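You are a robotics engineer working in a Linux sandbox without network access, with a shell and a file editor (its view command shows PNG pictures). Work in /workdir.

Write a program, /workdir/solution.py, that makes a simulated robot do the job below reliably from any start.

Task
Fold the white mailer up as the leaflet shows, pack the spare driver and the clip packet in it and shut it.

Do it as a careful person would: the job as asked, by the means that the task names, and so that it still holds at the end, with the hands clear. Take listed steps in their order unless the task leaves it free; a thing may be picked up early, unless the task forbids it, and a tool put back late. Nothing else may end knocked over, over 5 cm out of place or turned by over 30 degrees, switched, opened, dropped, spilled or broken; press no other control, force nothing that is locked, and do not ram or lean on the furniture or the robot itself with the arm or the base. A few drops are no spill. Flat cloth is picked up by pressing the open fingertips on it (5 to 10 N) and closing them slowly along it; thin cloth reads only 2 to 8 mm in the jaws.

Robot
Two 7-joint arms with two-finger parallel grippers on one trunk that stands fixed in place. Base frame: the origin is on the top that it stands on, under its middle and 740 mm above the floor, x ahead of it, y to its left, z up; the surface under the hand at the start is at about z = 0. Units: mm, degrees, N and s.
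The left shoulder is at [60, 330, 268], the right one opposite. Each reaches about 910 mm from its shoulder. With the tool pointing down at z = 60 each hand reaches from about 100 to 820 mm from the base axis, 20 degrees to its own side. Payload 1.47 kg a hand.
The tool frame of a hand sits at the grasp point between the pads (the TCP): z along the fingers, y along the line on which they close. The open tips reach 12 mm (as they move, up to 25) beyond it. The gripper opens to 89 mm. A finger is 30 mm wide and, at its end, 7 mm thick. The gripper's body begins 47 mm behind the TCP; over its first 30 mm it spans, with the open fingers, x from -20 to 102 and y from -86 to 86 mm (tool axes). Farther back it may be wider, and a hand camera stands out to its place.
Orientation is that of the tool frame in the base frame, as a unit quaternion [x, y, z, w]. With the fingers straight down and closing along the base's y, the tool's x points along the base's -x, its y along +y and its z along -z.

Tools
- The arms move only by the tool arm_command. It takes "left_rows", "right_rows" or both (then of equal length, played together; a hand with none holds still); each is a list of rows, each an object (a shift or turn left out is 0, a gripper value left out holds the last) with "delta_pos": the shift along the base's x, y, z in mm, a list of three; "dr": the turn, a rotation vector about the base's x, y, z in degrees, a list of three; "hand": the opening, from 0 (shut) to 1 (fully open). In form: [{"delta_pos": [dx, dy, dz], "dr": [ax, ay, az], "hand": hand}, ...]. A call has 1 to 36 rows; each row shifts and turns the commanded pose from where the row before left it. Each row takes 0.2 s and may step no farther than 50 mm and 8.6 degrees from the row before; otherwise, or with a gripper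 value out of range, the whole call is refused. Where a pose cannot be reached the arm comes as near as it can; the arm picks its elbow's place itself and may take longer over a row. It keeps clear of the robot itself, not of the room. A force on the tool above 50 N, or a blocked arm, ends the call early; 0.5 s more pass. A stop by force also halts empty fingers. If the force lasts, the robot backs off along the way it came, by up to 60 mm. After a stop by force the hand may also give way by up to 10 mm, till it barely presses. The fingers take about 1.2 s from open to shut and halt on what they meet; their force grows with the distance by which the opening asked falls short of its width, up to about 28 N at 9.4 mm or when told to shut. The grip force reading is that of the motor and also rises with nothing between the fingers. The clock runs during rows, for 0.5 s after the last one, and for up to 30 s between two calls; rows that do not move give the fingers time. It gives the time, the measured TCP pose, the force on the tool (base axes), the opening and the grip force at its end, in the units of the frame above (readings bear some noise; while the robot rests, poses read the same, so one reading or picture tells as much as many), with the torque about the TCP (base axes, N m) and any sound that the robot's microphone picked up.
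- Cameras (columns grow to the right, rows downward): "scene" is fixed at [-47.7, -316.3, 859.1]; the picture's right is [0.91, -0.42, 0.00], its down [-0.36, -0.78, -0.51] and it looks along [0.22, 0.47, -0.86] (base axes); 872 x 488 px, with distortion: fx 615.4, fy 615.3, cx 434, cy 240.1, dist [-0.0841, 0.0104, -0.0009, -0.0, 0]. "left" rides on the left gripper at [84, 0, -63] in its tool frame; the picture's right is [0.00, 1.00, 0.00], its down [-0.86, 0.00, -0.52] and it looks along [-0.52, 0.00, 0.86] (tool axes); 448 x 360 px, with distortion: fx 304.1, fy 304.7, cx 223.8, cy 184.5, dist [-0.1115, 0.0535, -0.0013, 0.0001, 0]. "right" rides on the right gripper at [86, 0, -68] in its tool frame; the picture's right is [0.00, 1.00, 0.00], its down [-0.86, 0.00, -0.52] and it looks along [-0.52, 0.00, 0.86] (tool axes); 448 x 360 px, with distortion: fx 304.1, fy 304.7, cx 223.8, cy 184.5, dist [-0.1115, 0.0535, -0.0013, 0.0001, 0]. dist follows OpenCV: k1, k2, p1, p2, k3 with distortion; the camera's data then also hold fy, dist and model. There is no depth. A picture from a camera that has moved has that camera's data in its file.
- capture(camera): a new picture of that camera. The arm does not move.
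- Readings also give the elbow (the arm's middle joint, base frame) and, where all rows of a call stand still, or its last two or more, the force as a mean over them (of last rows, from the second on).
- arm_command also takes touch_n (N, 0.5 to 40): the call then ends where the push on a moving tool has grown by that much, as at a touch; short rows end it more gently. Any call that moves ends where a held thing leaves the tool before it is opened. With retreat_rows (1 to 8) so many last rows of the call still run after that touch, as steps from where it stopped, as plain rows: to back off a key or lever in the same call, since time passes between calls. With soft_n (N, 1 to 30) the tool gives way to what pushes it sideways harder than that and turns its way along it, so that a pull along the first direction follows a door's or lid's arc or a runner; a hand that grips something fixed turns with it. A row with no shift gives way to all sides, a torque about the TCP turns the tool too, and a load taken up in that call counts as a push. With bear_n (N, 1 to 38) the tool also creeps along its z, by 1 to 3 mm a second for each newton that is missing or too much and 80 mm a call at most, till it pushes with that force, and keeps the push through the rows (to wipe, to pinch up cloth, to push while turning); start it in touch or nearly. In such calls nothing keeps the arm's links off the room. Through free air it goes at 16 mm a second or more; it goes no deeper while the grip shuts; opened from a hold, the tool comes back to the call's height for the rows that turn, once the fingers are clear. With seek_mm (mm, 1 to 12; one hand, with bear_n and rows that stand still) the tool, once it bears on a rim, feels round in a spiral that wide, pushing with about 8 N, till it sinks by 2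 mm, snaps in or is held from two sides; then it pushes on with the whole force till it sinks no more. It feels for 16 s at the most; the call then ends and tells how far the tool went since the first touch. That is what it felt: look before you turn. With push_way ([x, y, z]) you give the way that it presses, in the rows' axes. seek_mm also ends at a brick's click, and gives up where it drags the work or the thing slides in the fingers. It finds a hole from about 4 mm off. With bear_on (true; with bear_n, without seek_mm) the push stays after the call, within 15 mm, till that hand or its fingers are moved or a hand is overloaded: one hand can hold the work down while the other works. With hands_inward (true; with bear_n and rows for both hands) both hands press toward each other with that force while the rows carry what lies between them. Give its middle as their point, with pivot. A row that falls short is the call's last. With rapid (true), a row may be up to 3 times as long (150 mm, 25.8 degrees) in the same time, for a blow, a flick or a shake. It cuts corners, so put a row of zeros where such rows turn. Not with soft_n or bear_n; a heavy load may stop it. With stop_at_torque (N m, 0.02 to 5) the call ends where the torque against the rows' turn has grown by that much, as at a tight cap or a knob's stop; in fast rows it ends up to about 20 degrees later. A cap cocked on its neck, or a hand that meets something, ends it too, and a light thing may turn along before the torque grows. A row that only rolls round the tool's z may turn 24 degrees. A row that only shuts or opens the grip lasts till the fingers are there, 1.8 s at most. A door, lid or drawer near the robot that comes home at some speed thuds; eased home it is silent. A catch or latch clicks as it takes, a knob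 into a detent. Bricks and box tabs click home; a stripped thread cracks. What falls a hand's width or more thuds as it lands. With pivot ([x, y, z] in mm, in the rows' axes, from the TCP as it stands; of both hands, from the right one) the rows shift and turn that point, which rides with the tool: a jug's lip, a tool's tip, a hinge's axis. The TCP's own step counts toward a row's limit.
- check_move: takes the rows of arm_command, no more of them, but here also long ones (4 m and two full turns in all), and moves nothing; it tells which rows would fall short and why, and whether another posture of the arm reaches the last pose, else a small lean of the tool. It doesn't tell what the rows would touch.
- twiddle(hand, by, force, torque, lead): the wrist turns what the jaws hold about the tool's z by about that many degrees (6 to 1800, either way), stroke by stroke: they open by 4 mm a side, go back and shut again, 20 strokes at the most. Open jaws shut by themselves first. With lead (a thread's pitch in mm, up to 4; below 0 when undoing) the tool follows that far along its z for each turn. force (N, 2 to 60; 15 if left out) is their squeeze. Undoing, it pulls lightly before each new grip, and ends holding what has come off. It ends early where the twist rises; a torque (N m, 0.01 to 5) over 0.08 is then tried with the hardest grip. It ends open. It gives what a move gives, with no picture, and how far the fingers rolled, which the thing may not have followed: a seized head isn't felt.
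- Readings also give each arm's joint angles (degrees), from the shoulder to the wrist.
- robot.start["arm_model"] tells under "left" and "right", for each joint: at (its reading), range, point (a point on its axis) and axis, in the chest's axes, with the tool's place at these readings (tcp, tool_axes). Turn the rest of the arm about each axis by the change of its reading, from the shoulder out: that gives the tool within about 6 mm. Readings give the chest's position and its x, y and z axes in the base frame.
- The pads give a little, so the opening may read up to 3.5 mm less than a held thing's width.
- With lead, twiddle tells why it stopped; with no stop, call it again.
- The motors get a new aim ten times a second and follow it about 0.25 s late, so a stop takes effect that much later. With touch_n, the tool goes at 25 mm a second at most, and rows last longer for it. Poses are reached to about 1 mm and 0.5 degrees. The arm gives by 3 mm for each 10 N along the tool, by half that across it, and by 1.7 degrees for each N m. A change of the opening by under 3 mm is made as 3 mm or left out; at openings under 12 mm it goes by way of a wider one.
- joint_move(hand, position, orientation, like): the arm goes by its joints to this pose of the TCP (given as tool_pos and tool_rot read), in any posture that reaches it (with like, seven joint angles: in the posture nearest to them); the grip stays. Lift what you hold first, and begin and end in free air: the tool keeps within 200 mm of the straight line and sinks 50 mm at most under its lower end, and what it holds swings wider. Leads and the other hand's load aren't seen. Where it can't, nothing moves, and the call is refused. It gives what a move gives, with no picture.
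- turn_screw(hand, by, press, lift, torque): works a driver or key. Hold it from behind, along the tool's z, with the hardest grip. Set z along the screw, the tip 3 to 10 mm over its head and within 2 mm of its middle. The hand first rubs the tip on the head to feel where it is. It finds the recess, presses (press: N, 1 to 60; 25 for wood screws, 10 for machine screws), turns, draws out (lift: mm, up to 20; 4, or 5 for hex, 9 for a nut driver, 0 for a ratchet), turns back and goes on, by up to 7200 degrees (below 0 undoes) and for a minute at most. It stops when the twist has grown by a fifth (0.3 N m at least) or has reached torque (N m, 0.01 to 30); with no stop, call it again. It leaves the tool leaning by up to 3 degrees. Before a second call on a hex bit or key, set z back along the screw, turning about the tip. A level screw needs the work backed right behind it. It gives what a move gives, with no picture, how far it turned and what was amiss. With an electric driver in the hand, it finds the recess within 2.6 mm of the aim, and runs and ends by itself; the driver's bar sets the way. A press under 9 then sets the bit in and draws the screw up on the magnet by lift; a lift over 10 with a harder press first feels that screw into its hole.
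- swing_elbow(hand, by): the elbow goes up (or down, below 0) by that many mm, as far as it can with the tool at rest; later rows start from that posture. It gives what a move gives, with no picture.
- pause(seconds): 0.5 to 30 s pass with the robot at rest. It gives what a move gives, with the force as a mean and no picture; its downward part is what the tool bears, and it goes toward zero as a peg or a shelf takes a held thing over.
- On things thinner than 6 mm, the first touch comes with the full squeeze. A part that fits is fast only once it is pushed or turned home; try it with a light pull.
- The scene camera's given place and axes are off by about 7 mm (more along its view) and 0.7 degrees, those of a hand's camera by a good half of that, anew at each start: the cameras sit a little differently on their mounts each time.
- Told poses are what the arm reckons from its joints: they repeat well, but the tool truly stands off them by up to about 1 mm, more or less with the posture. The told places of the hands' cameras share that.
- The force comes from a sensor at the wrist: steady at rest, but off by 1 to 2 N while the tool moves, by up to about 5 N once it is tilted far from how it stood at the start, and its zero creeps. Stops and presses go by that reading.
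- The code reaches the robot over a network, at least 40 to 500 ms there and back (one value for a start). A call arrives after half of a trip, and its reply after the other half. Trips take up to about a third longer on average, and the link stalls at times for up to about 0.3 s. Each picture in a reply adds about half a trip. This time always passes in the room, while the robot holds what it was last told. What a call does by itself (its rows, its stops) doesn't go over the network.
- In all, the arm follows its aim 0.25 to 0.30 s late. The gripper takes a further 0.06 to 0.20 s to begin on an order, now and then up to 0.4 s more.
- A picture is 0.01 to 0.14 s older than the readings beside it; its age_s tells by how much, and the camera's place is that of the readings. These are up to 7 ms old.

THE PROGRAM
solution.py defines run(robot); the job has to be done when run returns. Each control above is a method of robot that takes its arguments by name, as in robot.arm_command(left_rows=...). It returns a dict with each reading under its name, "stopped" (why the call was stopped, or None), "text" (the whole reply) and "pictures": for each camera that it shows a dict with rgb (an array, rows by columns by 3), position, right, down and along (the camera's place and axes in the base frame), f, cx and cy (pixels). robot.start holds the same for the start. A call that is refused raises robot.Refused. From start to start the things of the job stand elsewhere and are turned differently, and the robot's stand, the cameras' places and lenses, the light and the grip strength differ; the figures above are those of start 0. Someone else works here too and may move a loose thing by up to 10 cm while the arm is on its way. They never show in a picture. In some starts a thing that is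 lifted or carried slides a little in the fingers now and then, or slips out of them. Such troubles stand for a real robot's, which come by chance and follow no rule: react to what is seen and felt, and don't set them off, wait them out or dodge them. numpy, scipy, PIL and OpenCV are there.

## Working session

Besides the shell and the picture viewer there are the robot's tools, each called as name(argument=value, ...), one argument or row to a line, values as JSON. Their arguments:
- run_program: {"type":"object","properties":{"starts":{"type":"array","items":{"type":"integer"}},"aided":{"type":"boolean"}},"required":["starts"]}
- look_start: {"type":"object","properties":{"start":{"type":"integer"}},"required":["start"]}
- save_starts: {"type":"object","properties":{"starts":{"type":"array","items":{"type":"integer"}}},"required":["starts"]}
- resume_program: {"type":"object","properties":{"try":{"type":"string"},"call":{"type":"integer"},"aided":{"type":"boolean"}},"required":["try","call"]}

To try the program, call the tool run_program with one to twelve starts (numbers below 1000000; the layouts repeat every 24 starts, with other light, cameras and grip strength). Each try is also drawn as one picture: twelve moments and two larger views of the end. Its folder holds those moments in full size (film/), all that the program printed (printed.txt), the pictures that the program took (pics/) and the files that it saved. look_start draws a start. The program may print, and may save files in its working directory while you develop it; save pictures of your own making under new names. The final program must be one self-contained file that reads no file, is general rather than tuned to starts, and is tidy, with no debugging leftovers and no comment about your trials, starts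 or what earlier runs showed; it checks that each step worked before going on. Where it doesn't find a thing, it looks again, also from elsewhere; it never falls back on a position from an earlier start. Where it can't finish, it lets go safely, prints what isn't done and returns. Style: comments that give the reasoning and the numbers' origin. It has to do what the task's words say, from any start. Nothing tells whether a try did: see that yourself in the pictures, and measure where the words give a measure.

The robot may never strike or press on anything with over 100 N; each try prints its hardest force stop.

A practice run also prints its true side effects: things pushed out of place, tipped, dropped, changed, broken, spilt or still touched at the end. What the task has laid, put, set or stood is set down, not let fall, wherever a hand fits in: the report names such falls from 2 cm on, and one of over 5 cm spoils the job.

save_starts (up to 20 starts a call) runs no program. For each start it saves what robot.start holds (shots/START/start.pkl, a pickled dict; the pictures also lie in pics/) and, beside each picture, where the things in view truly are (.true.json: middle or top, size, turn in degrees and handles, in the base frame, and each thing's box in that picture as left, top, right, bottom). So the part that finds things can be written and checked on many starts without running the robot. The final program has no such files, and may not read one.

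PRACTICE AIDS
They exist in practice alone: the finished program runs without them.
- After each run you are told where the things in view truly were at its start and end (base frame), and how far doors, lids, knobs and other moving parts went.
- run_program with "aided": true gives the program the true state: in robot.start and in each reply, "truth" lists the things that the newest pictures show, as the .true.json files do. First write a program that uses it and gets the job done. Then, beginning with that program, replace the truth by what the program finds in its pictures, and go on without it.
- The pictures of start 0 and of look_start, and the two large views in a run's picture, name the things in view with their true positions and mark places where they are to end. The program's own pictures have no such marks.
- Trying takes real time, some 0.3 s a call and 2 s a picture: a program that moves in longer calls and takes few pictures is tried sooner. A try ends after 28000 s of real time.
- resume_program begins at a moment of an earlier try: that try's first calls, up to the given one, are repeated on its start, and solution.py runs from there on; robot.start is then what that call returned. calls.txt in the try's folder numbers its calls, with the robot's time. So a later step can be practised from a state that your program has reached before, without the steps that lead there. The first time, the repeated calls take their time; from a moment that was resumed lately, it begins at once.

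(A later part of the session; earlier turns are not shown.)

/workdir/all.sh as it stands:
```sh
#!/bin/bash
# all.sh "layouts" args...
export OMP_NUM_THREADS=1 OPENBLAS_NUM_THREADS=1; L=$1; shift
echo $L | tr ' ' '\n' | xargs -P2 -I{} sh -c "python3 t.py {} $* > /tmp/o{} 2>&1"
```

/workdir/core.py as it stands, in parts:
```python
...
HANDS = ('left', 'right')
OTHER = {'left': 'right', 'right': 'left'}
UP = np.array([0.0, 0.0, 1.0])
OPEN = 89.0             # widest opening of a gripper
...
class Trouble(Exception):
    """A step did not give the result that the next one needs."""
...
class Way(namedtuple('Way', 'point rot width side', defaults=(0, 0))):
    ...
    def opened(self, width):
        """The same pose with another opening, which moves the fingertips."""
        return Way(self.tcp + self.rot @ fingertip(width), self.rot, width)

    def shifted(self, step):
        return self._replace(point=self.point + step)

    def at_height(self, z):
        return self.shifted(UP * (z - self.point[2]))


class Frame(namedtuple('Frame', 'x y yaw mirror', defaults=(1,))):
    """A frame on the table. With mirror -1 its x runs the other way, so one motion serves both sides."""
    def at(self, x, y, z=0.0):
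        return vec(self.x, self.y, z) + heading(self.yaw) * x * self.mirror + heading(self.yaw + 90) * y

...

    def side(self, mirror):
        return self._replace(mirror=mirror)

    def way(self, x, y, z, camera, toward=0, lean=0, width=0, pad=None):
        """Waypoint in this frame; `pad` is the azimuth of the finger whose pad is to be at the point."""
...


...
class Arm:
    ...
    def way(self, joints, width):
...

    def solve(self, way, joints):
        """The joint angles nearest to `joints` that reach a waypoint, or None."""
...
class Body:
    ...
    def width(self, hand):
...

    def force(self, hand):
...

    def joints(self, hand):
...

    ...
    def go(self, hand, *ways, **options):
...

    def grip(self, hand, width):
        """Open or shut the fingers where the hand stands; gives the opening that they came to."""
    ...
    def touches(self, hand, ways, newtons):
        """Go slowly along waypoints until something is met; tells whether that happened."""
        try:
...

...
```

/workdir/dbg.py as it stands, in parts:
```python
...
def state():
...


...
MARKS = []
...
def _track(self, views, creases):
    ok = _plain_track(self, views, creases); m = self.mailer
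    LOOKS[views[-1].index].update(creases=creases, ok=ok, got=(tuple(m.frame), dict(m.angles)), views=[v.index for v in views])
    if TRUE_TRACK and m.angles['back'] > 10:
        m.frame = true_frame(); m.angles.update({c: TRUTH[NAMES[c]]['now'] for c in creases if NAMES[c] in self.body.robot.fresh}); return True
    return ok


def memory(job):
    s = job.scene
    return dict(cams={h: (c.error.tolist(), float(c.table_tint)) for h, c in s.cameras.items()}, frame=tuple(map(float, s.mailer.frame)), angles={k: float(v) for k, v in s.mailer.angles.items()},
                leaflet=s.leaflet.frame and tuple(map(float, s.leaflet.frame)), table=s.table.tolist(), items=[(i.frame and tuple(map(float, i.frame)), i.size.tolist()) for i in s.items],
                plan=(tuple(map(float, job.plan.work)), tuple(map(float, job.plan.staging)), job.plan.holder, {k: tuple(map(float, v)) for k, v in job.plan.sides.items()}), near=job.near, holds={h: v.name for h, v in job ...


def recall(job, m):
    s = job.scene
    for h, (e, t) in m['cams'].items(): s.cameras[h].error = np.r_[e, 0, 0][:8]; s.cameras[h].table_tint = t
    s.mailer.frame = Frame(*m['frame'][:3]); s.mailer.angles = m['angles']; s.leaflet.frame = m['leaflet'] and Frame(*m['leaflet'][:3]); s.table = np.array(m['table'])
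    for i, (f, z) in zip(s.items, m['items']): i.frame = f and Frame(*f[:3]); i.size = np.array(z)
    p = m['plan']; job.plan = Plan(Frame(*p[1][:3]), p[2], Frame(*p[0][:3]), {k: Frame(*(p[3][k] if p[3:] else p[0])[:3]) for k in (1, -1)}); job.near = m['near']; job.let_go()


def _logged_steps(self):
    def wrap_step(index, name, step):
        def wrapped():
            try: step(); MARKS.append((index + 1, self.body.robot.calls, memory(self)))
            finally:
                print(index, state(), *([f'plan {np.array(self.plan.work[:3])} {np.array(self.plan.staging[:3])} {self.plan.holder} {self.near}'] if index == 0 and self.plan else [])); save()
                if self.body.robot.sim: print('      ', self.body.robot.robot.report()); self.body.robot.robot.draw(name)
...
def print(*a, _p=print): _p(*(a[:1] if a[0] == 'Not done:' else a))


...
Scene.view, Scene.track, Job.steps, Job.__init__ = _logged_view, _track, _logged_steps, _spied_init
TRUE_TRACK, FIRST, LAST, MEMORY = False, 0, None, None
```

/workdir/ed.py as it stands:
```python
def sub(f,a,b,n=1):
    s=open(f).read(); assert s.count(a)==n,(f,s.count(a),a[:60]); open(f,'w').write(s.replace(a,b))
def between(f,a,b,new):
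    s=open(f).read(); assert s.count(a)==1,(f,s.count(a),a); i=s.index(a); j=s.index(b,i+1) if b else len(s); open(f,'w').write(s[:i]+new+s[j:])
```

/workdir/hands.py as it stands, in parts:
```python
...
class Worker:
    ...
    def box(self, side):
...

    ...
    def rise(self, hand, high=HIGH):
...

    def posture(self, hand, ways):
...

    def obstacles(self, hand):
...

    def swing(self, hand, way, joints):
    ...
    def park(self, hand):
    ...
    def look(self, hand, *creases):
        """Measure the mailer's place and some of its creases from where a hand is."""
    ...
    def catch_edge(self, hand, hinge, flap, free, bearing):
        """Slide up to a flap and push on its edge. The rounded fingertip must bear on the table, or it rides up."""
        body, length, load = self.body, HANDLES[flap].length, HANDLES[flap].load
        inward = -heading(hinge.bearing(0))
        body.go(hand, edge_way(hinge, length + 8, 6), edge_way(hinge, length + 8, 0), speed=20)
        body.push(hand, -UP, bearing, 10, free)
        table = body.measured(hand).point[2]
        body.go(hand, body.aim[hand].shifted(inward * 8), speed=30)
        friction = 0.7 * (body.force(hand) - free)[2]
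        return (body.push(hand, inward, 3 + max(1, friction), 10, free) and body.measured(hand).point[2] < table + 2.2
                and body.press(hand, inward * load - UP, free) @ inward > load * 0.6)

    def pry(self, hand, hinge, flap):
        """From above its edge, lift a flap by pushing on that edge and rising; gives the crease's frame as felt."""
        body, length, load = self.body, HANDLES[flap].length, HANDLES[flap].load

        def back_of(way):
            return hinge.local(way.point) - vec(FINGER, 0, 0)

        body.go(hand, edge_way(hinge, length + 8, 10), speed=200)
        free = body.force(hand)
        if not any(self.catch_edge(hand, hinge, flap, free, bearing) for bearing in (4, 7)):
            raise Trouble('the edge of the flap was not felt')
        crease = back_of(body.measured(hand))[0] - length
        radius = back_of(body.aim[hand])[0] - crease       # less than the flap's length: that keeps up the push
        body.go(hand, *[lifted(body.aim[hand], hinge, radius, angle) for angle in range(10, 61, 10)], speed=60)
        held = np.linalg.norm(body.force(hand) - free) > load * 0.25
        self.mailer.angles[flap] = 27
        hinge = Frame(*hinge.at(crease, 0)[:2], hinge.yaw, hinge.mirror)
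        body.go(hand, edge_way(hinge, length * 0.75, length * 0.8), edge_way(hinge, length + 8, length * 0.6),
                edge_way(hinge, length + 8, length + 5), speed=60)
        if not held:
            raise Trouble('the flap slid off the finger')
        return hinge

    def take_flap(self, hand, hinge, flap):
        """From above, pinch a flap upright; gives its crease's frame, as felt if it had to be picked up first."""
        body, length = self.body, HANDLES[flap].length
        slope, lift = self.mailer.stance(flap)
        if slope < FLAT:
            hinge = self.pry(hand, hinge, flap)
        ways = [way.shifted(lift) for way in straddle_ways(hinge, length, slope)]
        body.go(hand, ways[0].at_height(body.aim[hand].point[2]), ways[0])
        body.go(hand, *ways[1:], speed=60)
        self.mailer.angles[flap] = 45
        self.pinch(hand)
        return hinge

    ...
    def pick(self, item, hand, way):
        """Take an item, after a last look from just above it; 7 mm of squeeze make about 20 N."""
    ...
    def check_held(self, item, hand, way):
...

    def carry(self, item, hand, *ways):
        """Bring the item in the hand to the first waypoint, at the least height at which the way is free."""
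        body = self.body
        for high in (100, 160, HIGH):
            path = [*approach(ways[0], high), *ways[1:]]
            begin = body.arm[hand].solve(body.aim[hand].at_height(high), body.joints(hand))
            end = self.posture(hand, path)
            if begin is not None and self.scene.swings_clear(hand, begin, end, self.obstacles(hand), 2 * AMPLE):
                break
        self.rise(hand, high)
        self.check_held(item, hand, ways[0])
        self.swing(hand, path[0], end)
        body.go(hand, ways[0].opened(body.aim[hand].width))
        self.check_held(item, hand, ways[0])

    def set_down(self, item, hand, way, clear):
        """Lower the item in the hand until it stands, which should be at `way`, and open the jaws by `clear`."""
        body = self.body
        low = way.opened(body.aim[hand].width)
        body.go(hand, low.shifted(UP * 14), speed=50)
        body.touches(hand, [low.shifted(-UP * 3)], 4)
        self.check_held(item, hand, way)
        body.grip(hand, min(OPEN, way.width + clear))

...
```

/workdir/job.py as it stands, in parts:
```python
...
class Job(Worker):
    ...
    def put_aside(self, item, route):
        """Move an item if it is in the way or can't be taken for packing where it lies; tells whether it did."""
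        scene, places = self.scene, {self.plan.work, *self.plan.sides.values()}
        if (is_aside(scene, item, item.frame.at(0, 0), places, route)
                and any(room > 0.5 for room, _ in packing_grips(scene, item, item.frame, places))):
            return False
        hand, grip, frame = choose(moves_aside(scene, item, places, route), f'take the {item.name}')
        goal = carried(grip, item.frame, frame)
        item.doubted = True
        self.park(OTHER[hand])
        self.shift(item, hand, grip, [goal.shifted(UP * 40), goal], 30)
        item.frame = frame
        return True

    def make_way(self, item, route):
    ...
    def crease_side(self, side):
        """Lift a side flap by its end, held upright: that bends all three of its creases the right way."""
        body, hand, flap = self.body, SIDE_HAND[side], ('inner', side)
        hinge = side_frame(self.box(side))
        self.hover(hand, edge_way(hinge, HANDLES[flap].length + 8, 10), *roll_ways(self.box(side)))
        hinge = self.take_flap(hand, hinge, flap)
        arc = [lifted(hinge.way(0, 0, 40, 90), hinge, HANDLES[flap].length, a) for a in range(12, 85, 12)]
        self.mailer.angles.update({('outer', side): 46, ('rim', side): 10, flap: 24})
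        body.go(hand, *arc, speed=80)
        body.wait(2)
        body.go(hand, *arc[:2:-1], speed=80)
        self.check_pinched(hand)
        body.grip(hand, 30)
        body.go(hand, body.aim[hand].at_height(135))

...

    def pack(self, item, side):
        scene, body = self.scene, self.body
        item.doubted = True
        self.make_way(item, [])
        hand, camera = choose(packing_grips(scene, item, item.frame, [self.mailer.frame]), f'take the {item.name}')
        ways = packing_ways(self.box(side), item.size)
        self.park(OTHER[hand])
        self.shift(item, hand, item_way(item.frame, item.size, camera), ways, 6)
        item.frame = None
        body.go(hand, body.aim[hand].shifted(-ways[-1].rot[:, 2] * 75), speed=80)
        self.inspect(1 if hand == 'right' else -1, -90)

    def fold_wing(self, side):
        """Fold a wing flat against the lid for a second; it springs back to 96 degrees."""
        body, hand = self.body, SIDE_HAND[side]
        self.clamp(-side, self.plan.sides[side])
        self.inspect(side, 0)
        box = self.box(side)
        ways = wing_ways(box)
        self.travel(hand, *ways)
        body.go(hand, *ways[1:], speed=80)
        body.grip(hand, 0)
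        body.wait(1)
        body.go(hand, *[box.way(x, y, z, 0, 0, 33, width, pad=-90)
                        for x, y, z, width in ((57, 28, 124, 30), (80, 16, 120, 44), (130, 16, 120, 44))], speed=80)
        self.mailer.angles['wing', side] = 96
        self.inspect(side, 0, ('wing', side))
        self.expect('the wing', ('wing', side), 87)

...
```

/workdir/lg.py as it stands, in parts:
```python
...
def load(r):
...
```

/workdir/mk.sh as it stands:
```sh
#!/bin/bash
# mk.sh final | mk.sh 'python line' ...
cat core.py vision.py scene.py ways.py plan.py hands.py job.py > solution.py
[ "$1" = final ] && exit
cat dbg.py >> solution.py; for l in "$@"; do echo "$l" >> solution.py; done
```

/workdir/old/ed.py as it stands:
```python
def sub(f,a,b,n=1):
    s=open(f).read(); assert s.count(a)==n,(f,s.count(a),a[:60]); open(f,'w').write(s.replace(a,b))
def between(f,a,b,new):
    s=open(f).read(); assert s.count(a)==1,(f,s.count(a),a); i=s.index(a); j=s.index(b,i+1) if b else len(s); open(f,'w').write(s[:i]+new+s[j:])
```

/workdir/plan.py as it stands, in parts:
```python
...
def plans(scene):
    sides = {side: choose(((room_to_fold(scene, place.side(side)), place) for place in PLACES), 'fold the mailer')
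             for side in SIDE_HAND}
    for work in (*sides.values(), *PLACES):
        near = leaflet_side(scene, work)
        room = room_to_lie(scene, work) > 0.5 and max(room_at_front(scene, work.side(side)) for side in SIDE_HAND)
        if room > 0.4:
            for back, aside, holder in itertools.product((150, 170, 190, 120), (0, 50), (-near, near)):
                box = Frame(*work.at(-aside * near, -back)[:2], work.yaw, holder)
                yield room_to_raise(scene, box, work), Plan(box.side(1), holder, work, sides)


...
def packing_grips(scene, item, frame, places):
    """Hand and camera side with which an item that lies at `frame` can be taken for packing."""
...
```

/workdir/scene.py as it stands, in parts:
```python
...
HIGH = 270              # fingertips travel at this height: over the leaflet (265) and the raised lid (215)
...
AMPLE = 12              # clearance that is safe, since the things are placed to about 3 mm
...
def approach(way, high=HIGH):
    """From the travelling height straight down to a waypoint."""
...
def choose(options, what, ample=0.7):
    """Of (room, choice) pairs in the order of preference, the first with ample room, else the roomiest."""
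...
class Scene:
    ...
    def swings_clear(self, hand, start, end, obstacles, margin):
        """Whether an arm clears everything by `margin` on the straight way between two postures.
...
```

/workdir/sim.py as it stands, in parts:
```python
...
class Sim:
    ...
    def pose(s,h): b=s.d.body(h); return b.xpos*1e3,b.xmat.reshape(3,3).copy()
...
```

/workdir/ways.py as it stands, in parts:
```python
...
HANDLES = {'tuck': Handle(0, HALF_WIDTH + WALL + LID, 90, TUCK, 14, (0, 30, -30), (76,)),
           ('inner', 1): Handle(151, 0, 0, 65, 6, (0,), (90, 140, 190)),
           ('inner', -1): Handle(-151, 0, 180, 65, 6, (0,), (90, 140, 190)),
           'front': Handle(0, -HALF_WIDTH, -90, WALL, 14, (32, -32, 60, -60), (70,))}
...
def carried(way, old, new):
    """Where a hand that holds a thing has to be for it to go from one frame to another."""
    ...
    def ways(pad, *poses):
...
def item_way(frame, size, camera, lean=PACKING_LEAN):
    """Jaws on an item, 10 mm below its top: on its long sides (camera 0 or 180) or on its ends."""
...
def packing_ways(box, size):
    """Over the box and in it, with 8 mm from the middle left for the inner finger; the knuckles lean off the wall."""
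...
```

```bash
cd /workdir && python3 - <<'E'
from ed import *
f='hands.py'
sub(f,'''    def take_flap(self, hand, hinge, flap):
        """From above, pinch a flap upright; gives its crease's frame, as felt if it had to be picked up first."""''','''    def take_flap(self, hand, hinge, flap, aside=0):
        """From above, pinch a flap upright, `aside` from where a flat one is picked up; gives the frame there."""''')
sub(f,'''            hinge = self.pry(hand, hinge, flap)
''','''            hinge = self.pry(hand, hinge, flap)
        hinge = hinge.shifted(0, aside)
''')
sub(f,"hinge = Frame(*hinge.at(crease, 0)[:2], hinge.yaw, hinge.mirror)","hinge = hinge.shifted(crease, 0)")
sub('core.py','''    def side(self, mirror):''','''    def shifted(self, x, y):
        return Frame(*self.at(x, y)[:2], self.yaw, self.mirror)

    def side(self, mirror):''')
sub('plan.py',"box = Frame(*work.at(-aside * near, -back)[:2], work.yaw, holder)","box = work.shifted(-aside * near, -back).side(holder)")
sub('job.py',"        hinge = self.take_flap(hand, hinge, flap)\n","        hinge = self.take_flap(hand, hinge, flap, 14)       # so far forward, the hand passes the lid's wing\n")
between(f,'    def carry(self','    def set_down','''    def carry(self, item, hand, *ways):
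        """Bring the item in the hand over the first waypoint, at the least height at which the way is free."""
        body = self.body
        for high in (100, 160, HIGH):
            path = [*approach(ways[0], high), *ways[1:]]
            begin = body.arm[hand].solve(body.aim[hand].at_height(high), body.joints(hand))
            end = self.posture(hand, path)
            if begin is not None and self.scene.swings_clear(hand, begin, end, self.obstacles(hand), AMPLE):
                break
        self.rise(hand, high)
        self.check_held(item, hand, ways[0])
        self.swing(hand, path[0], end)
        self.check_held(item, hand, ways[0])

''')
between(f,'    def set_down(self',None,'''    def set_down(self, item, hand, above, way, clear):
        """Lower the item in the hand until it stands, which should be at `way`, and open the jaws by `clear`."""
        body = self.body
        above, low = [pose.opened(body.aim[hand].width) for pose in (above, way)]
        body.go(hand, above)
        body.go(hand, low.shifted(UP * 14), speed=50)
        body.touches(hand, [low.shifted(-UP * 3)], 4)
        self.check_held(item, hand, way)
        body.grip(hand, min(OPEN, way.width + clear))

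    @contextlib.contextmanager
    def in_hand(self, item, hand, grip):
        """Take an item; if what follows fails while it is still held, put it back."""
        item.doubted = True
        self.park(OTHER[hand])
        self.pick(item, hand, grip)
        try:
            yield
        except Trouble:
            if self.body.width(hand) > grip.width - 4.5:
                self.put_down(item, hand, grip)
            raise

    def put_down(self, item, hand, way):
        self.carry(item, hand, way.shifted(UP * 40), way)
        self.set_down(item, hand, way.shifted(UP * 40), way, 30)
''')
f='job.py'
between(f,"        goal = carried(grip, item.frame, frame)","        item.frame = frame\n","""        with self.in_hand(item, hand, grip):
            self.put_down(item, hand, carried(grip, item.frame, frame))
""")
between(f,"    def pack(self","    def fold_wing",'''    def pack(self, item, side):
        scene, body = self.scene, self.body
        item.doubted = True
        self.make_way(item, [])
        hand, camera = choose(packing_grips(scene, item, item.frame, [self.mailer.frame]), f'take the {item.name}')
        with self.in_hand(item, hand, item_way(item.frame, item.size, camera)):
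            self.carry(item, hand, *packing_ways(self.box(side), item.size))
            self.look(hand)
            self.set_down(item, hand, *packing_ways(self.box(side), item.size), 6)
        item.frame = None
        body.go(hand, body.aim[hand].shifted(-body.aim[hand].rot[:, 2] * 75), speed=80)

''')
E
./mk.sh TRUE_TRACK=True; cat t.py | head -30; time ./all.sh "0 8" TRUE_TRACK=True ATTEMPTS=1; cut -c1-200 /tmp/o0 | grep -v '^     ' | head -20;  cut -c1-200 /tmp/o8 | grep -v '^     '| tail -8
```

```text
import sys,sim,traceback
for f in 'core vision scene ways plan hands job dbg'.split(): exec(compile(open(f+'.py').read(),f+'.py','exec'))
SETUP=dict(k=int(sys.argv[1])); LOGFILE=f'/tmp/log{sys.argv[1]}.pkl'
for l in sys.argv[2:]: exec(l)
_exp=Job.expect
def expect(self,what,c,least):
    if c=='back':
        for n,v in(('back wall',80),('tuck flap',5)): S.rest[S.hn.index(n)]=v; S.d.qpos[S.hq[S.hn.index(n)]]=np.radians(v); S.br[S.hn.index(n)]=v
        S.run(1); self.mailer.angles[c]=79
    _exp(self,what,c,least)
Job.expect=expect
S=sim.Sim(**SETUP)
try: run(S)
finally: S.save()
0 #25 16s (70 152 -85) plan [305   0 -90] [155.   0. -90.] -1 -1
1 #79 69s (69 150 -84) tf=30
Could not draw the blank out: the flap slid off the finger.
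Not done:
end #88 80s (69 150 -84) 23
0 #24 15s (110 -186 -27) plan [305   0 -90] [155.   0. -90.] -1 1
1 #63 54s (110 -187 -27) tf=31
Could not draw the blank out: the flap slid off the finger.
Not done:
end #72 64s (110 -187 -27) 16
real	0m23.445s
user	0m38.785s
sys	0m1.171s
```

```bash
cd /workdir && python3 lg.py m8 52:64 r | head -14; python3 - <<'E' | head -20
from lg import *
for k in (48,49,55,56,57,69):
    D=load('043/%d'%k); L=D['log']; o=[]
    for i,e in enumerate(L[:-1]):
        if e['where'].endswith('pry') and 'catch_edge' in L[i-1]['where'] and L[i+1]['where'].endswith('pry'):
            h=max(HANDS,key=lambda h:abs(e['aim'][h][2]-L[i-1]['aim'][h][2])); o.append('%s %.1f'%(e['where'][:9],np.linalg.norm(e['r'][h+'_contact_force'])))
    print(k,o)
E
```

```text
52 hold/push R(20 131 9)f(0 0 19)w-0 
53 hold/press R(20 131 9)f(0 -4 24)w-0 
54 picture
55 take_flap/pry R(20 131 9)f(0 -3 24)w-0 
56 pry/catch_edge R(20 131 9)f(0 -3 24)w-0 
57 catch_edge/push R(20 131 9)f(0 -3 24)w-0 
58 pry/catch_edge R(20 131 9)f(0 -3 24)w-0 
59 catch_edge/push R(20 131 9)f(0 -3 24)w-0 
60 catch_edge/press R(20 131 9)f(0 -3 24)w-0 
61 R(19 132 9)f(0 -4 24)w-0 
62 take_flap/pry R(19 132 8)f(0 -4 24)w-0 tf=63 
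63 R(19 132 9)f(0 -4 24)w-0 tf=31 
64 let_go/grip R(19 132 9)f(0 -4 24)w-0 
48 ['fetch/dra 15.4', 'fold_fron 6.6', 'fold_side 6.9']
49 ['fetch/dra 16.2', 'fold_fron 12.5', 'fold_side 5.9', 'fold_side 8.1']
55 ['fetch/dra 9.4', 'fetch/dra 15.4', 'fold_fron 14.6', 'fold_side 7.1']
56 ['fetch/dra 18.1', 'fold_fron 15.5', 'fold_side 5.7', 'fold_side 7.6']
57 ['fetch/dra 17.5', 'fold_fron 8.0', 'fold_side 6.3']
69 ['fetch/dra 7.2', 'fetch/dra 14.9', 'fold_fron 10.2', 'fold_side 6.8']
```

```bash
cd /workdir && python3 - <<'E'
from ed import *
f='hands.py'
sub(f,"        held = np.linalg.norm(body.force(hand) - free) > load * 0.25\n","")
sub(f,"        if not held:\n            raise Trouble('the flap slid off the finger')\n","")
sub(f,'''        body, length, load = self.body, HANDLES[flap].length, HANDLES[flap].load

        def back_of''','''        body, length = self.body, HANDLES[flap].length

        def back_of''')
E
time ./all.sh "0 8" TRUE_TRACK=True ATTEMPTS=1; cut -c1-160 /tmp/o0 | grep -v '^     ' | head -20;  cut -c1-160 /tmp/o8 | grep -v '^     '| tail -5
```

```text
0 #25 16s (70 152 -85) plan [305   0 -90] [155.   0. -90.] -1 -1
1 #93 90s (148 2 -90) tf=54
2 #129 143s (290 -0 -90) bw=68 tf=49
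3 #163 192s (290 -0 -90) bw=73 fw=83 lfe=-3 rfe=-3 tf=3
4 #190 239s (295 -0 -90) bw=62 fw=90 lbe=86 lfe=91 llw=-3
5 #218 289s (305 -0 -90) rbe=86 rfe=91 rlw=-3
6 #291 373s (297 -0 -90) bw=90 lbe=90 liw=90 low=90 lwt=90
7 #344 438s (305 -0 -90) rbe=90 riw=90 row=90 rwt=90
8 #362 456s (305 -0 -90)
9 #382 476s (305 -0 -90)
10 #405 503s (295 -0 -90) llw=97 l=-3
11 #431 533s (305 -0 -90) rlw=97
12 #435 538s (305 -0 -90)
Could not fold the tuck flap: the flap is not in the jaws.
Not done:
end #446 551s (305 -0 -90) 101
11 #417 524s (305 0 -90) llw=97
12 #421 528s (305 0 -90)
Could not fold the tuck flap: the flap is not in the jaws.
Not done:
end #432 541s (305 0 -90) 91
real	1m41.996s
user	3m10.690s
sys	0m1.655s
```

```bash
cd /workdir && python3 - <<'E'
from ed import *
sub('dbg.py',"                print(index, state(),","                if VERBOSE or self.body.robot.sim or not MARKS or MARKS[-1][0] != index + 1: print(index, state(),")
sub('dbg.py',"TRUE_TRACK, FIRST, LAST, MEMORY = False, 0, None, None","TRUE_TRACK, FIRST, LAST, MEMORY, VERBOSE = False, 0, None, None, False")
sub('dbg.py',"LOOKS[views[-1].index].update(creases=creases, ok=ok,","LOOKS[views[-1].index].update(creases=creases, ok=ok, share=self.share, locked=set(m.locked),")
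sub('dbg.py',"near=job.near, holds","near=job.near, locked=set(s.mailer.locked), holds")
sub('dbg.py',"job.near = m['near'];","job.near = m['near']; s.mailer.locked = m.get('locked', set());")
E
./mk.sh ATTEMPTS=3; python3 -c "import solution"
```

```text
(no output)
```

run_program(
  starts=[74,75,76,77,78,82,83,88],
  aided=true,
)

```text
start 74: the program ran to its end; ended at 957 s after 511 calls; force stops 0; side effects: none; picture: runs/051_start74/film.png
truly, at the start (base frame, mm): white mailer middle [63.0, 157.0, 2.0], turned -96.0 degrees; spare driver middle [256.0, 322.0, 11.0], turned 6.0 degrees; white mailer inside top [67.0, 156.0, 3.0], turned -96.0 degrees; clip packet middle [75.0, -150.0, 9.0], turned -78.0 degrees; leaflet middle [511.0, 124.0, 133.0], turned -85.0 degrees; white mailer tuck flap middle [296.0, 133.0, 2.0], turned to -0.0 degrees (shut 90.0, open 0.0); white mailer left lid wing middle [231.0, 235.0, 2.0], turned to 0.0 degrees (shut 90.0, open 0.0); white mailer left back ear middle [152.0, 249.0, 2.0], turned to 0.0 degrees (shut 90.0, open 0.0); white mailer right lid wing middle [212.0, 46.0, 2.0], turned to 0.0 degrees (shut 90.0, open 0.0); white mailer lid middle [222.0, 141.0, 2.0], turned to -0.0 degrees (shut 90.0, open 0.0)
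truly, at the end (base frame, mm): 
truly, parts that move: white mailer tuck flap turns from 90 (shut) to 0 (open) degrees: -0 at the start, -34.4 to 114.7 on the way, 88.1 at the end; white mailer left lid wing turns from 90 (shut) to 0 (open) degrees: 0 at the start, -1.2 to 172 on the way, 97.7 at the end; white mailer left back ear turns from 90 (shut) to 0 (open) degrees: 0 at the start, -1.3 to 152.1 on the way, 89.4 at the end; white mailer right lid wing turns from 90 (shut) to 0 (open) degrees: 0 at the start, -1.5 to 172 on the way, 101.4 at the end; white mailer lid turns from 90 (shut) to 0 (open) degrees: -0 at the start, -13.8 to 91.5 on the way, 91.5 at the end; white mailer left inner wall turns from 90 (shut) to 0 (open) degrees: -0 at the start, -0 to 126.4 on the way, 91 at the end; white mailer right back ear turns from 90 (shut) to 0 (open) degrees: 0 at the start, -2.7 to 152 on the way, 89.4 at the end; white mailer right inner wall turns from 90 (shut) to 0 (open) degrees: -0 at the start, -0 to 126.6 on the way, 89.4 at the end
1 #28 56s (63 157 -96)
Could not draw the blank out: the clip packet has been moved.
13 #476 892s (301 -2 -92) bw=91 fw=89 lbe=89 lfe=89 liw=91 llw=98 low=90 lwt=88 l=92 rbe=89 rfe=89 riw=89 rlw=101 row=90 rwt=90 tf=88
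Could not shut the lid: the lid stands at only 70 degrees.
13 #488 915s (303 -2 -92)
Could not shut the lid: stopped in row 2 (left hand): the force on the tool changed by as much as was asked; the commanded pose now lies on the row's line, as far along as the tool got.
13 #504 945s (304 0 -93)
Could not shut the lid: stopped in row 2 (left hand): the force on the tool changed by as much as was asked; the commanded pose now lies on the row's line, as far along as the tool got.
Not done:
end #511 957s (304 -4 -92) 1443

start 75: the program ran to its end; ended at 941 s after 510 calls; force stops 0; side effects: none; picture: runs/051_start75/film.png
truly, at the start (base frame, mm): white mailer middle [50.0, -172.0, 2.0], turned -76.0 degrees; white mailer inside top [54.0, -171.0, 3.0], turned -76.0 degrees; clip packet middle [165.0, -449.0, 9.0], turned -154.0 degrees; leaflet middle [493.0, -214.0, 133.0], turned -91.0 degrees; white mailer tuck flap middle [277.0, -114.0, 2.0], turned to -0.0 degrees (shut 90.0, open 0.0); white mailer lid middle [204.0, -133.0, 2.0], turned to -0.0 degrees (shut 90.0, open 0.0); white mailer right lid wing middle [227.0, -225.0, 2.0], turned to 0.0 degrees (shut 90.0, open 0.0); white mailer left lid wing middle [181.0, -41.0, 2.0], turned to 0.0 degrees (shut 90.0, open 0.0); white mailer back wall middle [128.0, -152.0, 2.0], turned to -0.0 degrees (shut 90.0, open 0.0)
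truly, at the end (base frame, mm): leaflet middle [493.0, -214.0, 133.0], turned -91.0 degrees
truly, parts that move: white mailer tuck flap turns from 90 (shut) to 0 (open) degrees: -0 at the start, -33.8 to 119.3 on the way, 88.1 at the end; white mailer lid turns from 90 (shut) to 0 (open) degrees: -0 at the start, -13.5 to 91.5 on the way, 91.5 at the end; white mailer right lid wing turns from 90 (shut) to 0 (open) degrees: 0 at the start, -1.4 to 172 on the way, 95.5 at the end; white mailer left lid wing turns from 90 (shut) to 0 (open) degrees: 0 at the start, -1.4 to 172 on the way, 95.6 at the end; white mailer back wall turns from 90 (shut) to 0 (open) degrees: -0 at the start, -0 to 136.6 on the way, 91.2 at the end; white mailer right inner wall turns from 90 (shut) to 0 (open) degrees: -0 at the start, -0 to 129.2 on the way, 94.5 at the end; white mailer right wall top turns from 90 (shut) to 0 (open) degrees: -0 at the start, -0.5 to 92.4 on the way, 84.8 at the end; white mailer right back ear turns from 90 (shut) to 0 (open) degrees: 0 at the start, -2.7 to 151.6 on the way, 89.4 at the end
13 #475 877s (301 0 -90) bw=91 fw=89 lbe=89 lfe=89 liw=89 llw=96 low=90 lwt=90 l=92 rbe=89 rfe=89 riw=94 rlw=96 row=90 rwt=85 tf=88
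Could not shut the lid: the lid stands at only 69 degrees.
13 #487 901s (303 0 -90)
Could not shut the lid: stopped in row 2 (right hand): the force on the tool changed by as much as was asked; the commanded pose now lies on the row's line, as far along as the tool got.
13 #503 930s (304 3 -90)
Could not shut the lid: stopped in row 2 (right hand): the force on the tool changed by as much as was asked; the commanded pose now lies on the row's line, as far along as the tool got.
Not done:
end #510 941s (303 4 -90) 1439

start 76: the program ran to its end; ended at 695 s after 391 calls; force stops 0; side effects: none; picture: runs/051_start76/film.png
truly, at the start (base frame, mm): white mailer middle [140.0, 155.0, 2.0], turned -116.0 degrees; spare driver middle [107.0, 522.0, 11.0], turned -35.0 degrees; white mailer inside top [143.0, 153.0, 3.0], turned -116.0 degrees; clip packet middle [72.0, -152.0, 9.0], turned -141.0 degrees; leaflet middle [493.0, 230.0, 133.0], turned -84.0 degrees; white mailer tuck flap middle [351.0, 52.0, 2.0], turned to -0.0 degrees (shut 90.0, open 0.0); white mailer lid middle [283.0, 85.0, 2.0], turned to -0.0 degrees (shut 90.0, open 0.0); white mailer left lid wing middle [324.0, 171.0, 2.0], turned to 0.0 degrees (shut 90.0, open 0.0); white mailer right lid wing middle [242.0, 0.0, 2.0], turned to 0.0 degrees (shut 90.0, open 0.0); white mailer back wall middle [212.0, 120.0, 2.0], turned to -0.0 degrees (shut 90.0, open 0.0); white mailer left back ear middle [255.0, 211.0, 2.0], turned to 0.0 degrees (shut 90.0, open 0.0); white mailer right back ear middle [167.0, 29.0, 2.0], turned to 0.0 degrees (shut 90.0, open 0.0)
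truly, at the end (base frame, mm): white mailer middle [303.0, -2.0, 2.0], turned -90.0 degrees; spare driver middle [36.0, 540.0, 11.0], turned -29.0 degrees; white mailer inside top [307.0, -2.0, 3.0], turned -90.0 degrees; clip packet middle [319.0, -300.0, 9.0], turned 180.0 degrees; leaflet middle [493.0, 230.0, 133.0], turned -84.0 degrees
truly, parts that move: white mailer tuck flap turns from 90 (shut) to 0 (open) degrees: -0 at the start, -33.5 to 89.2 on the way, 4.5 at the end; white mailer lid turns from 90 (shut) to 0 (open) degrees: -0 at the start, -0 to 6.5 on the way, 0.1 at the end; white mailer left lid wing turns from 90 (shut) to 0 (open) degrees: 0 at the start, -1.4 to 0.7 on the way, -1.1 at the end; white mailer right lid wing turns from 90 (shut) to 0 (open) degrees: 0 at the start, -1.5 to 0.7 on the way, -1.2 at the end; white mailer back wall turns from 90 (shut) to 0 (open) degrees: -0 at the start, -0 to 136.2 on the way, 78.6 at the end; white mailer left back ear turns from 90 (shut) to 0 (open) degrees: 0 at the start, -1.3 to 151.9 on the way, 87.5 at the end; white mailer right back ear turns from 90 (shut) to 0 (open) degrees: 0 at the start, -2.3 to 152.8 on the way, 87.1 at the end; white mailer left inner wall turns from 90 (shut) to 0 (open) degrees: -0 at the start, -0 to 124.3 on the way, 69 at the end
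1 #25 47s (140 155 -116)
Could not draw the blank out: the spare driver has been moved.
6 #305 551s (304 0 -90) bw=88 fw=91 lbe=89 lfe=89 liw=69 low=90 lwt=41 rbe=89 rfe=89 tf=5
Could not roll the first side wall in: the tab of the side wall did not click home.
6 #356 636s (303 -1 -90)
Could not roll the first side wall in: the tab of the side wall did not click home.
6 #385 682s (303 -1 -90) low=52
Could not roll the first side wall in: the mailer is not as expected.
Not done:
end #391 695s (303 -2 -90) bw=79 fw=80 1176

start 77: the program ran to its end; ended at 680 s after 298 calls; force stops 0; side effects: none; picture: runs/051_start77/film.png
truly, at the start (base frame, mm): white mailer middle [173.0, 56.0, 2.0], turned -52.0 degrees; spare driver middle [195.0, 525.0, 11.0], turned 75.0 degrees; white mailer inside top [176.0, 58.0, 3.0], turned -52.0 degrees; clip packet middle [113.0, -201.0, 9.0], turned 50.0 degrees; leaflet middle [527.0, 215.0, 133.0], turned -93.0 degrees; white mailer right lid wing middle [357.0, 78.0, 2.0], turned to 0.0 degrees (shut 90.0, open 0.0); white mailer right back ear middle [297.0, 24.0, 2.0], turned to 0.0 degrees (shut 90.0, open 0.0); white mailer right inner wall middle [286.0, -89.0, 2.0], turned to -0.0 degrees (shut 90.0, open 0.0); white mailer right wall top middle [265.0, -63.0, 2.0], turned to -0.0 degrees (shut 90.0, open 0.0); white mailer lid middle [299.0, 154.0, 2.0], turned to -0.0 degrees (shut 90.0, open 0.0); white mailer right outer wall middle [243.0, -35.0, 2.0], turned to -0.0 degrees (shut 90.0, open 0.0); white mailer tuck flap middle [358.0, 200.0, 2.0], turned to -0.0 degrees (shut 90.0, open 0.0); white mailer back wall middle [236.0, 105.0, 2.0], turned to -0.0 degrees (shut 90.0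, open 0.0); white mailer right front ear middle [173.0, -73.0, 2.0], turned to -0.0 degrees (shut 90.0, open 0.0)
truly, at the end (base frame, mm): white mailer middle [305.0, 1.0, 2.0], turned -90.0 degrees; white mailer inside top [309.0, 1.0, 3.0], turned -90.0 degrees; clip packet middle [321.0, -300.0, 9.0], turned 0.0 degrees
truly, parts that move: white mailer right lid wing turns from 90 (shut) to 0 (open) degrees: 0 at the start, -1.5 to 1.5 on the way, -1.5 at the end; white mailer right back ear turns from 90 (shut) to 0 (open) degrees: 0 at the start, -2.5 to 152.8 on the way, 90.7 at the end; white mailer right inner wall turns from 90 (shut) to 0 (open) degrees: -0 at the start, -0 to 3.1 on the way, 0.1 at the end; white mailer right wall top turns from 90 (shut) to 0 (open) degrees: -0 at the start, -0.6 to 2 on the way, -0.1 at the end; white mailer lid turns from 90 (shut) to 0 (open) degrees: -0 at the start, -0.3 to 6.8 on the way, -0.3 at the end; white mailer right outer wall turns from 90 (shut) to 0 (open) degrees: -0 at the start, -5.7 to 1.3 on the way, 0 at the end; white mailer tuck flap turns from 90 (shut) to 0 (open) degrees: -0 at the start, -33.1 to 89.4 on the way, 4.5 at the end; white mailer back wall turns from 90 (shut) to 0 (open) degrees: -0 at the start, -0.1 to 136.4 on the way, 62.1 at the end
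1 #29 64s (173 56 -52)
Could not draw the blank out: the clip packet is not in the jaws.
5 #234 514s (305 2 -90) bw=62 fw=90 lbe=88 lfe=92 rbe=88 rfe=92 tf=4
Could not fold in the other ears: an ear stands at only 20 degrees.
5 #281 636s (305 1 -90) rbe=91 rfe=95
Could not fold in the other ears: an ear stands at only 20 degrees.
5 #295 672s (305 1 -90) fw=80
Could not fold in the other ears: the mailer is not as expected.
Not done:
end #298 679s (305 1 -90) 1092

start 78: the program ran to its end; ended at 998 s after 554 calls; force stops 0; side effects: none; picture: runs/051_start78/film.png
truly, at the start (base frame, mm): white mailer middle [93.0, 169.0, 2.0], turned -77.0 degrees; spare driver middle [267.0, 550.0, 11.0], turned -95.0 degrees; clip packet middle [236.0, -17.0, 9.0], turned 125.0 degrees; leaflet middle [518.0, 154.0, 133.0], turned -83.0 degrees; white mailer right lid wing middle [270.0, 112.0, 2.0], turned to 0.0 degrees (shut 90.0, open 0.0); white mailer tuck flap middle [322.0, 221.0, 2.0], turned to -0.0 degrees (shut 90.0, open 0.0); white mailer right back ear middle [193.0, 88.0, 2.0], turned to 0.0 degrees (shut 90.0, open 0.0); white mailer left lid wing middle [227.0, 297.0, 2.0], turned to 0.0 degrees (shut 90.0, open 0.0); white mailer lid middle [249.0, 205.0, 2.0], turned to -0.0 degrees (shut 90.0, open 0.0); white mailer back wall middle [172.0, 187.0, 2.0], turned to -0.0 degrees (shut 90.0, open 0.0); white mailer left back ear middle [148.0, 285.0, 2.0], turned to 0.0 degrees (shut 90.0, open 0.0); white mailer right inner wall middle [135.0, -10.0, 2.0], turned to -0.0 degrees (shut 90.0, open 0.0); white mailer right wall top middle [127.0, 23.0, 2.0], turned to -0.0 degrees (shut 90.0, open 0.0); white mailer right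 outer wall middle [119.0, 57.0, 2.0], turned to -0.0 degrees (shut 90.0, open 0.0)
truly, at the end (base frame, mm): 
truly, parts that move: white mailer right lid wing turns from 90 (shut) to 0 (open) degrees: 0 at the start, -1.5 to 172 on the way, 101.3 at the end; white mailer tuck flap turns from 90 (shut) to 0 (open) degrees: -0 at the start, -33.8 to 115.2 on the way, 88.1 at the end; white mailer right back ear turns from 90 (shut) to 0 (open) degrees: 0 at the start, -2.6 to 151.1 on the way, 89.4 at the end; white mailer left lid wing turns from 90 (shut) to 0 (open) degrees: 0 at the start, -1.4 to 172 on the way, 95.4 at the end; white mailer lid turns from 90 (shut) to 0 (open) degrees: -0 at the start, -13.5 to 91.5 on the way, 91.5 at the end; white mailer back wall turns from 90 (shut) to 0 (open) degrees: -0 at the start, -0.1 to 136.5 on the way, 91.2 at the end; white mailer left back ear turns from 90 (shut) to 0 (open) degrees: 0 at the start, -1.3 to 151.5 on the way, 89.4 at the end; white mailer right inner wall turns from 90 (shut) to 0 (open) degrees: -0 at the start, -0 to 127.6 on the way, 88.8 at the end
6 #295 544s (304 -1 -90) bw=88 fw=91 lbe=89 lfe=89 liw=71 low=90 lwt=40 rbe=89 rfe=89 tf=5
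Could not roll the first side wall in: the tab of the side wall did not click home.
13 #519 933s (302 -1 -92) bw=91 liw=92 llw=95 lwt=88 l=92 riw=89 rlw=101 row=90 rwt=91 tf=88
Could not shut the lid: the lid stands at only 70 degrees.
13 #531 958s (303 -1 -93)
Could not shut the lid: stopped in row 2 (left hand): the force on the tool changed by as much as was asked; the commanded pose now lies on the row's line, as far along as the tool got.
13 #547 987s (306 0 -93)
Could not shut the lid: stopped in row 2 (left hand): the force on the tool changed by as much as was asked; the commanded pose now lies on the row's line, as far along as the tool got.
Not done:
end #554 998s (306 -1 -93) 1569

start 82: the program ran to its end; ended at 198 s after 110 calls; force stops 0; side effects: none; picture: runs/051_start82/film.png
truly, at the start (base frame, mm): white mailer middle [74.0, 161.0, 2.0], turned -146.0 degrees; spare driver middle [176.0, 384.0, 11.0], turned -137.0 degrees; white mailer inside top [77.0, 158.0, 3.0], turned -146.0 degrees; clip packet middle [52.0, -113.0, 9.0], turned -115.0 degrees; leaflet middle [524.0, 220.0, 133.0], turned -85.0 degrees; white mailer left lid wing middle [242.0, 82.0, 2.0], turned to 0.0 degrees (shut 90.0, open 0.0); white mailer tuck flap middle [205.0, -33.0, 2.0], turned to -0.0 degrees (shut 90.0, open 0.0); white mailer left back ear middle [203.0, 152.0, 2.0], turned to 0.0 degrees (shut 90.0, open 0.0); white mailer lid middle [163.0, 29.0, 2.0], turned to -0.0 degrees (shut 90.0, open 0.0)
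truly, at the end (base frame, mm): white mailer middle [74.0, 161.0, 2.0], turned -146.0 degrees; spare driver middle [281.0, 460.0, 11.0], turned -180.0 degrees; white mailer inside top [77.0, 158.0, 3.0], turned -146.0 degrees; clip packet middle [46.0, -111.0, 9.0], turned -112.0 degrees; white mailer left inner wall middle [227.0, 264.0, 2.0], turned to -0.0 degrees (shut 90.0, open 0.0); white mailer left wall top middle [199.0, 245.0, 2.0], turned to -0.0 degrees (shut 90.0, open 0.0); white mailer left front ear middle [114.0, 283.0, 2.0], turned to -0.0 degrees (shut 90.0, open 0.0)
truly, parts that move: white mailer left lid wing turns from 90 (shut) to 0 (open) degrees: 0 at the start, 0 to 0 on the way, 0 at the end; white mailer tuck flap turns from 90 (shut) to 0 (open) degrees: -0 at the start, -0 to -0 on the way, -0 at the end; white mailer left back ear turns from 90 (shut) to 0 (open) degrees: 0 at the start, 0 to 0 on the way, 0 at the end; white mailer lid turns from 90 (shut) to 0 (open) degrees: -0 at the start, -0 to -0 on the way, -0 at the end; white mailer left inner wall turns from 90 (shut) to 0 (open) degrees: -0 at the start, -0 to -0 on the way, -0 at the end; white mailer left wall top turns from 90 (shut) to 0 (open) degrees: -0 at the start, -0 to -0 on the way, -0 at the end; white mailer left front ear turns from 90 (shut) to 0 (open) degrees: -0 at the start, -0 to -0 on the way, -0 at the end; white mailer right lid wing turns from 90 (shut) to 0 (open) degrees: 0 at the start, 0 to 0 on the way, 0 at the end
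1 #53 96s (74 161 -146)
Could not draw the blank out: it found no way there; nothing moved.
1 #77 141s (74 161 -146)
Could not draw the blank out: it found no way there; nothing moved.
1 #101 187s (74 161 -146)
Could not draw the blank out: it found no way there; nothing moved.
Not done:
end #107 198s (74 161 -146) 238

start 83: the program ran to its end; ended at 90 s after 45 calls; force stops 0; side effects: none; picture: runs/051_start83/film.png
truly, at the start (base frame, mm): white mailer middle [109.0, -110.0, 2.0], turned -95.0 degrees; spare driver middle [12.0, 226.0, 11.0], turned 70.0 degrees; white mailer inside top [113.0, -111.0, 3.0], turned -95.0 degrees; clip packet middle [112.0, -496.0, 9.0], turned -130.0 degrees; leaflet middle [505.0, -90.0, 133.0], turned -92.0 degrees; white mailer tuck flap middle [343.0, -129.0, 2.0], turned to -0.0 degrees (shut 90.0, open 0.0); white mailer left lid wing middle [276.0, -28.0, 2.0], turned to 0.0 degrees (shut 90.0, open 0.0); white mailer lid middle [268.0, -123.0, 2.0], turned to -0.0 degrees (shut 90.0, open 0.0); white mailer left back ear middle [196.0, -16.0, 2.0], turned to 0.0 degrees (shut 90.0, open 0.0); white mailer back wall middle [190.0, -117.0, 2.0], turned to -0.0 degrees (shut 90.0, open 0.0); white mailer right back ear middle [180.0, -218.0, 2.0], turned to 0.0 degrees (shut 90.0, open 0.0)
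truly, at the end (base frame, mm): white mailer middle [109.0, -110.0, 2.0], turned -95.0 degrees; spare driver middle [12.0, 226.0, 11.0], turned 70.0 degrees; white mailer inside top [113.0, -111.0, 3.0], turned -95.0 degrees; clip packet middle [112.0, -496.0, 9.0], turned -130.0 degrees
truly, parts that move: white mailer tuck flap turns from 90 (shut) to 0 (open) degrees: -0 at the start, -0 to -0 on the way, -0 at the end; white mailer left lid wing turns from 90 (shut) to 0 (open) degrees: 0 at the start, 0 to 0 on the way, 0 at the end; white mailer lid turns from 90 (shut) to 0 (open) degrees: -0 at the start, -0 to -0 on the way, -0 at the end; white mailer left back ear turns from 90 (shut) to 0 (open) degrees: 0 at the start, 0 to 0 on the way, 0 at the end; white mailer back wall turns from 90 (shut) to 0 (open) degrees: -0 at the start, -0 to -0 on the way, -0 at the end; white mailer right back ear turns from 90 (shut) to 0 (open) degrees: 0 at the start, 0 to 0 on the way, 0 at the end; white mailer right lid wing turns from 90 (shut) to 0 (open) degrees: 0 at the start, 0 to 0 on the way, 0 at the end; white mailer left outer wall turns from 90 (shut) to 0 (open) degrees: -0 at the start, -0 to -0 on the way, -0 at the end
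1 #30 65s (109 -110 -95)
Could not draw the blank out: a pose is out of reach.
1 #39 83s (109 -110 -95)
Could not draw the blank out: it found no way there; nothing moved.
1 #42 89s (109 -110 -95)
Could not draw the blank out: it found no way there; nothing moved.
Not done:
end #43 89s (109 -110 -95) 104

start 88: the program ran to its end; ended at 937 s after 534 calls; force stops 0; side effects: none; picture: runs/051_start88/film.png
truly, at the start (base frame, mm): white mailer middle [177.0, -19.0, 2.0], turned -71.0 degrees; spare driver middle [233.0, 309.0, 11.0], turned 16.0 degrees; white mailer inside top [181.0, -18.0, 3.0], turned -71.0 degrees; clip packet middle [277.0, -317.0, 9.0], turned -105.0 degrees; leaflet middle [545.0, -7.0, 133.0], turned -90.0 degrees; white mailer tuck flap middle [398.0, 59.0, 2.0], turned to -0.0 degrees (shut 90.0, open 0.0); white mailer left lid wing middle [295.0, 123.0, 2.0], turned to 0.0 degrees (shut 90.0, open 0.0); white mailer right lid wing middle [358.0, -56.0, 2.0], turned to 0.0 degrees (shut 90.0, open 0.0); white mailer lid middle [327.0, 34.0, 2.0], turned to -0.0 degrees (shut 90.0, open 0.0); white mailer right back ear middle [285.0, -89.0, 2.0], turned to 0.0 degrees (shut 90.0, open 0.0); white mailer right inner wall middle [238.0, -193.0, 2.0], turned to -0.0 degrees (shut 90.0, open 0.0); white mailer right wall top middle [227.0, -161.0, 2.0], turned to -0.0 degrees (shut 90.0, open 0.0); white mailer left back ear middle [218.0, 103.0, 2.0], turned to 0.0 degrees (shut 90.0, open 0.0); white mailer right outer wall middle [215.0, -128.0, 2.0], turned to -0.0 degrees (shut 90.0, open 0.0); white mailer back wall middle [253.0, 8.0, 2.0], turned to -0.0 degrees (shut 90.0, open 0.0); white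 mailer left outer wall middle [138.0, 89.0, 2.0], turned to -0.0 degrees (shut 90.0, open 0.0)
truly, at the end (base frame, mm): 
truly, parts that move: white mailer tuck flap turns from 90 (shut) to 0 (open) degrees: -0 at the start, -33.7 to 119.4 on the way, 88.1 at the end; white mailer left lid wing turns from 90 (shut) to 0 (open) degrees: 0 at the start, -1.4 to 172 on the way, 95.6 at the end; white mailer right lid wing turns from 90 (shut) to 0 (open) degrees: 0 at the start, -1.5 to 172 on the way, 95.6 at the end; white mailer lid turns from 90 (shut) to 0 (open) degrees: -0 at the start, -13.2 to 91.5 on the way, 91.5 at the end; white mailer right back ear turns from 90 (shut) to 0 (open) degrees: 0 at the start, -1.3 to 152 on the way, 89.4 at the end; white mailer right inner wall turns from 90 (shut) to 0 (open) degrees: -0 at the start, -0 to 127.8 on the way, 90.9 at the end; white mailer right wall top turns from 90 (shut) to 0 (open) degrees: -0 at the start, -0.6 to 94.6 on the way, 88.5 at the end; white mailer left back ear turns from 90 (shut) to 0 (open) degrees: 0 at the start, -2.7 to 152 on the way, 89.4 at the end
8 #358 626s (303 0 -90) bw=89 fw=91 lbe=89 lfe=89 liw=86 low=90 lwt=93 rbe=89 rfe=89 riw=88 row=90 rwt=91 tf=4
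Could not pack the spare driver: stopped (left hand): the held thing left the tool; the commanded pose is now the measured one.
13 #500 877s (299 2 -89) liw=88 llw=96 lwt=91 l=92 rlw=96 rwt=88 tf=88
Could not shut the lid: the lid stands at only 70 degrees.
13 #512 898s (300 3 -88) riw=91
Could not shut the lid: stopped in row 2 (right hand): the force on the tool changed by as much as was asked; the commanded pose now lies on the row's line, as far along as the tool got.
13 #528 928s (300 5 -89)
Could not shut the lid: stopped in row 2 (right hand): the force on the tool changed by as much as was asked; the commanded pose now lies on the row's line, as far along as the tool got.
Not done:
end #534 937s (300 6 -89) 1440
```

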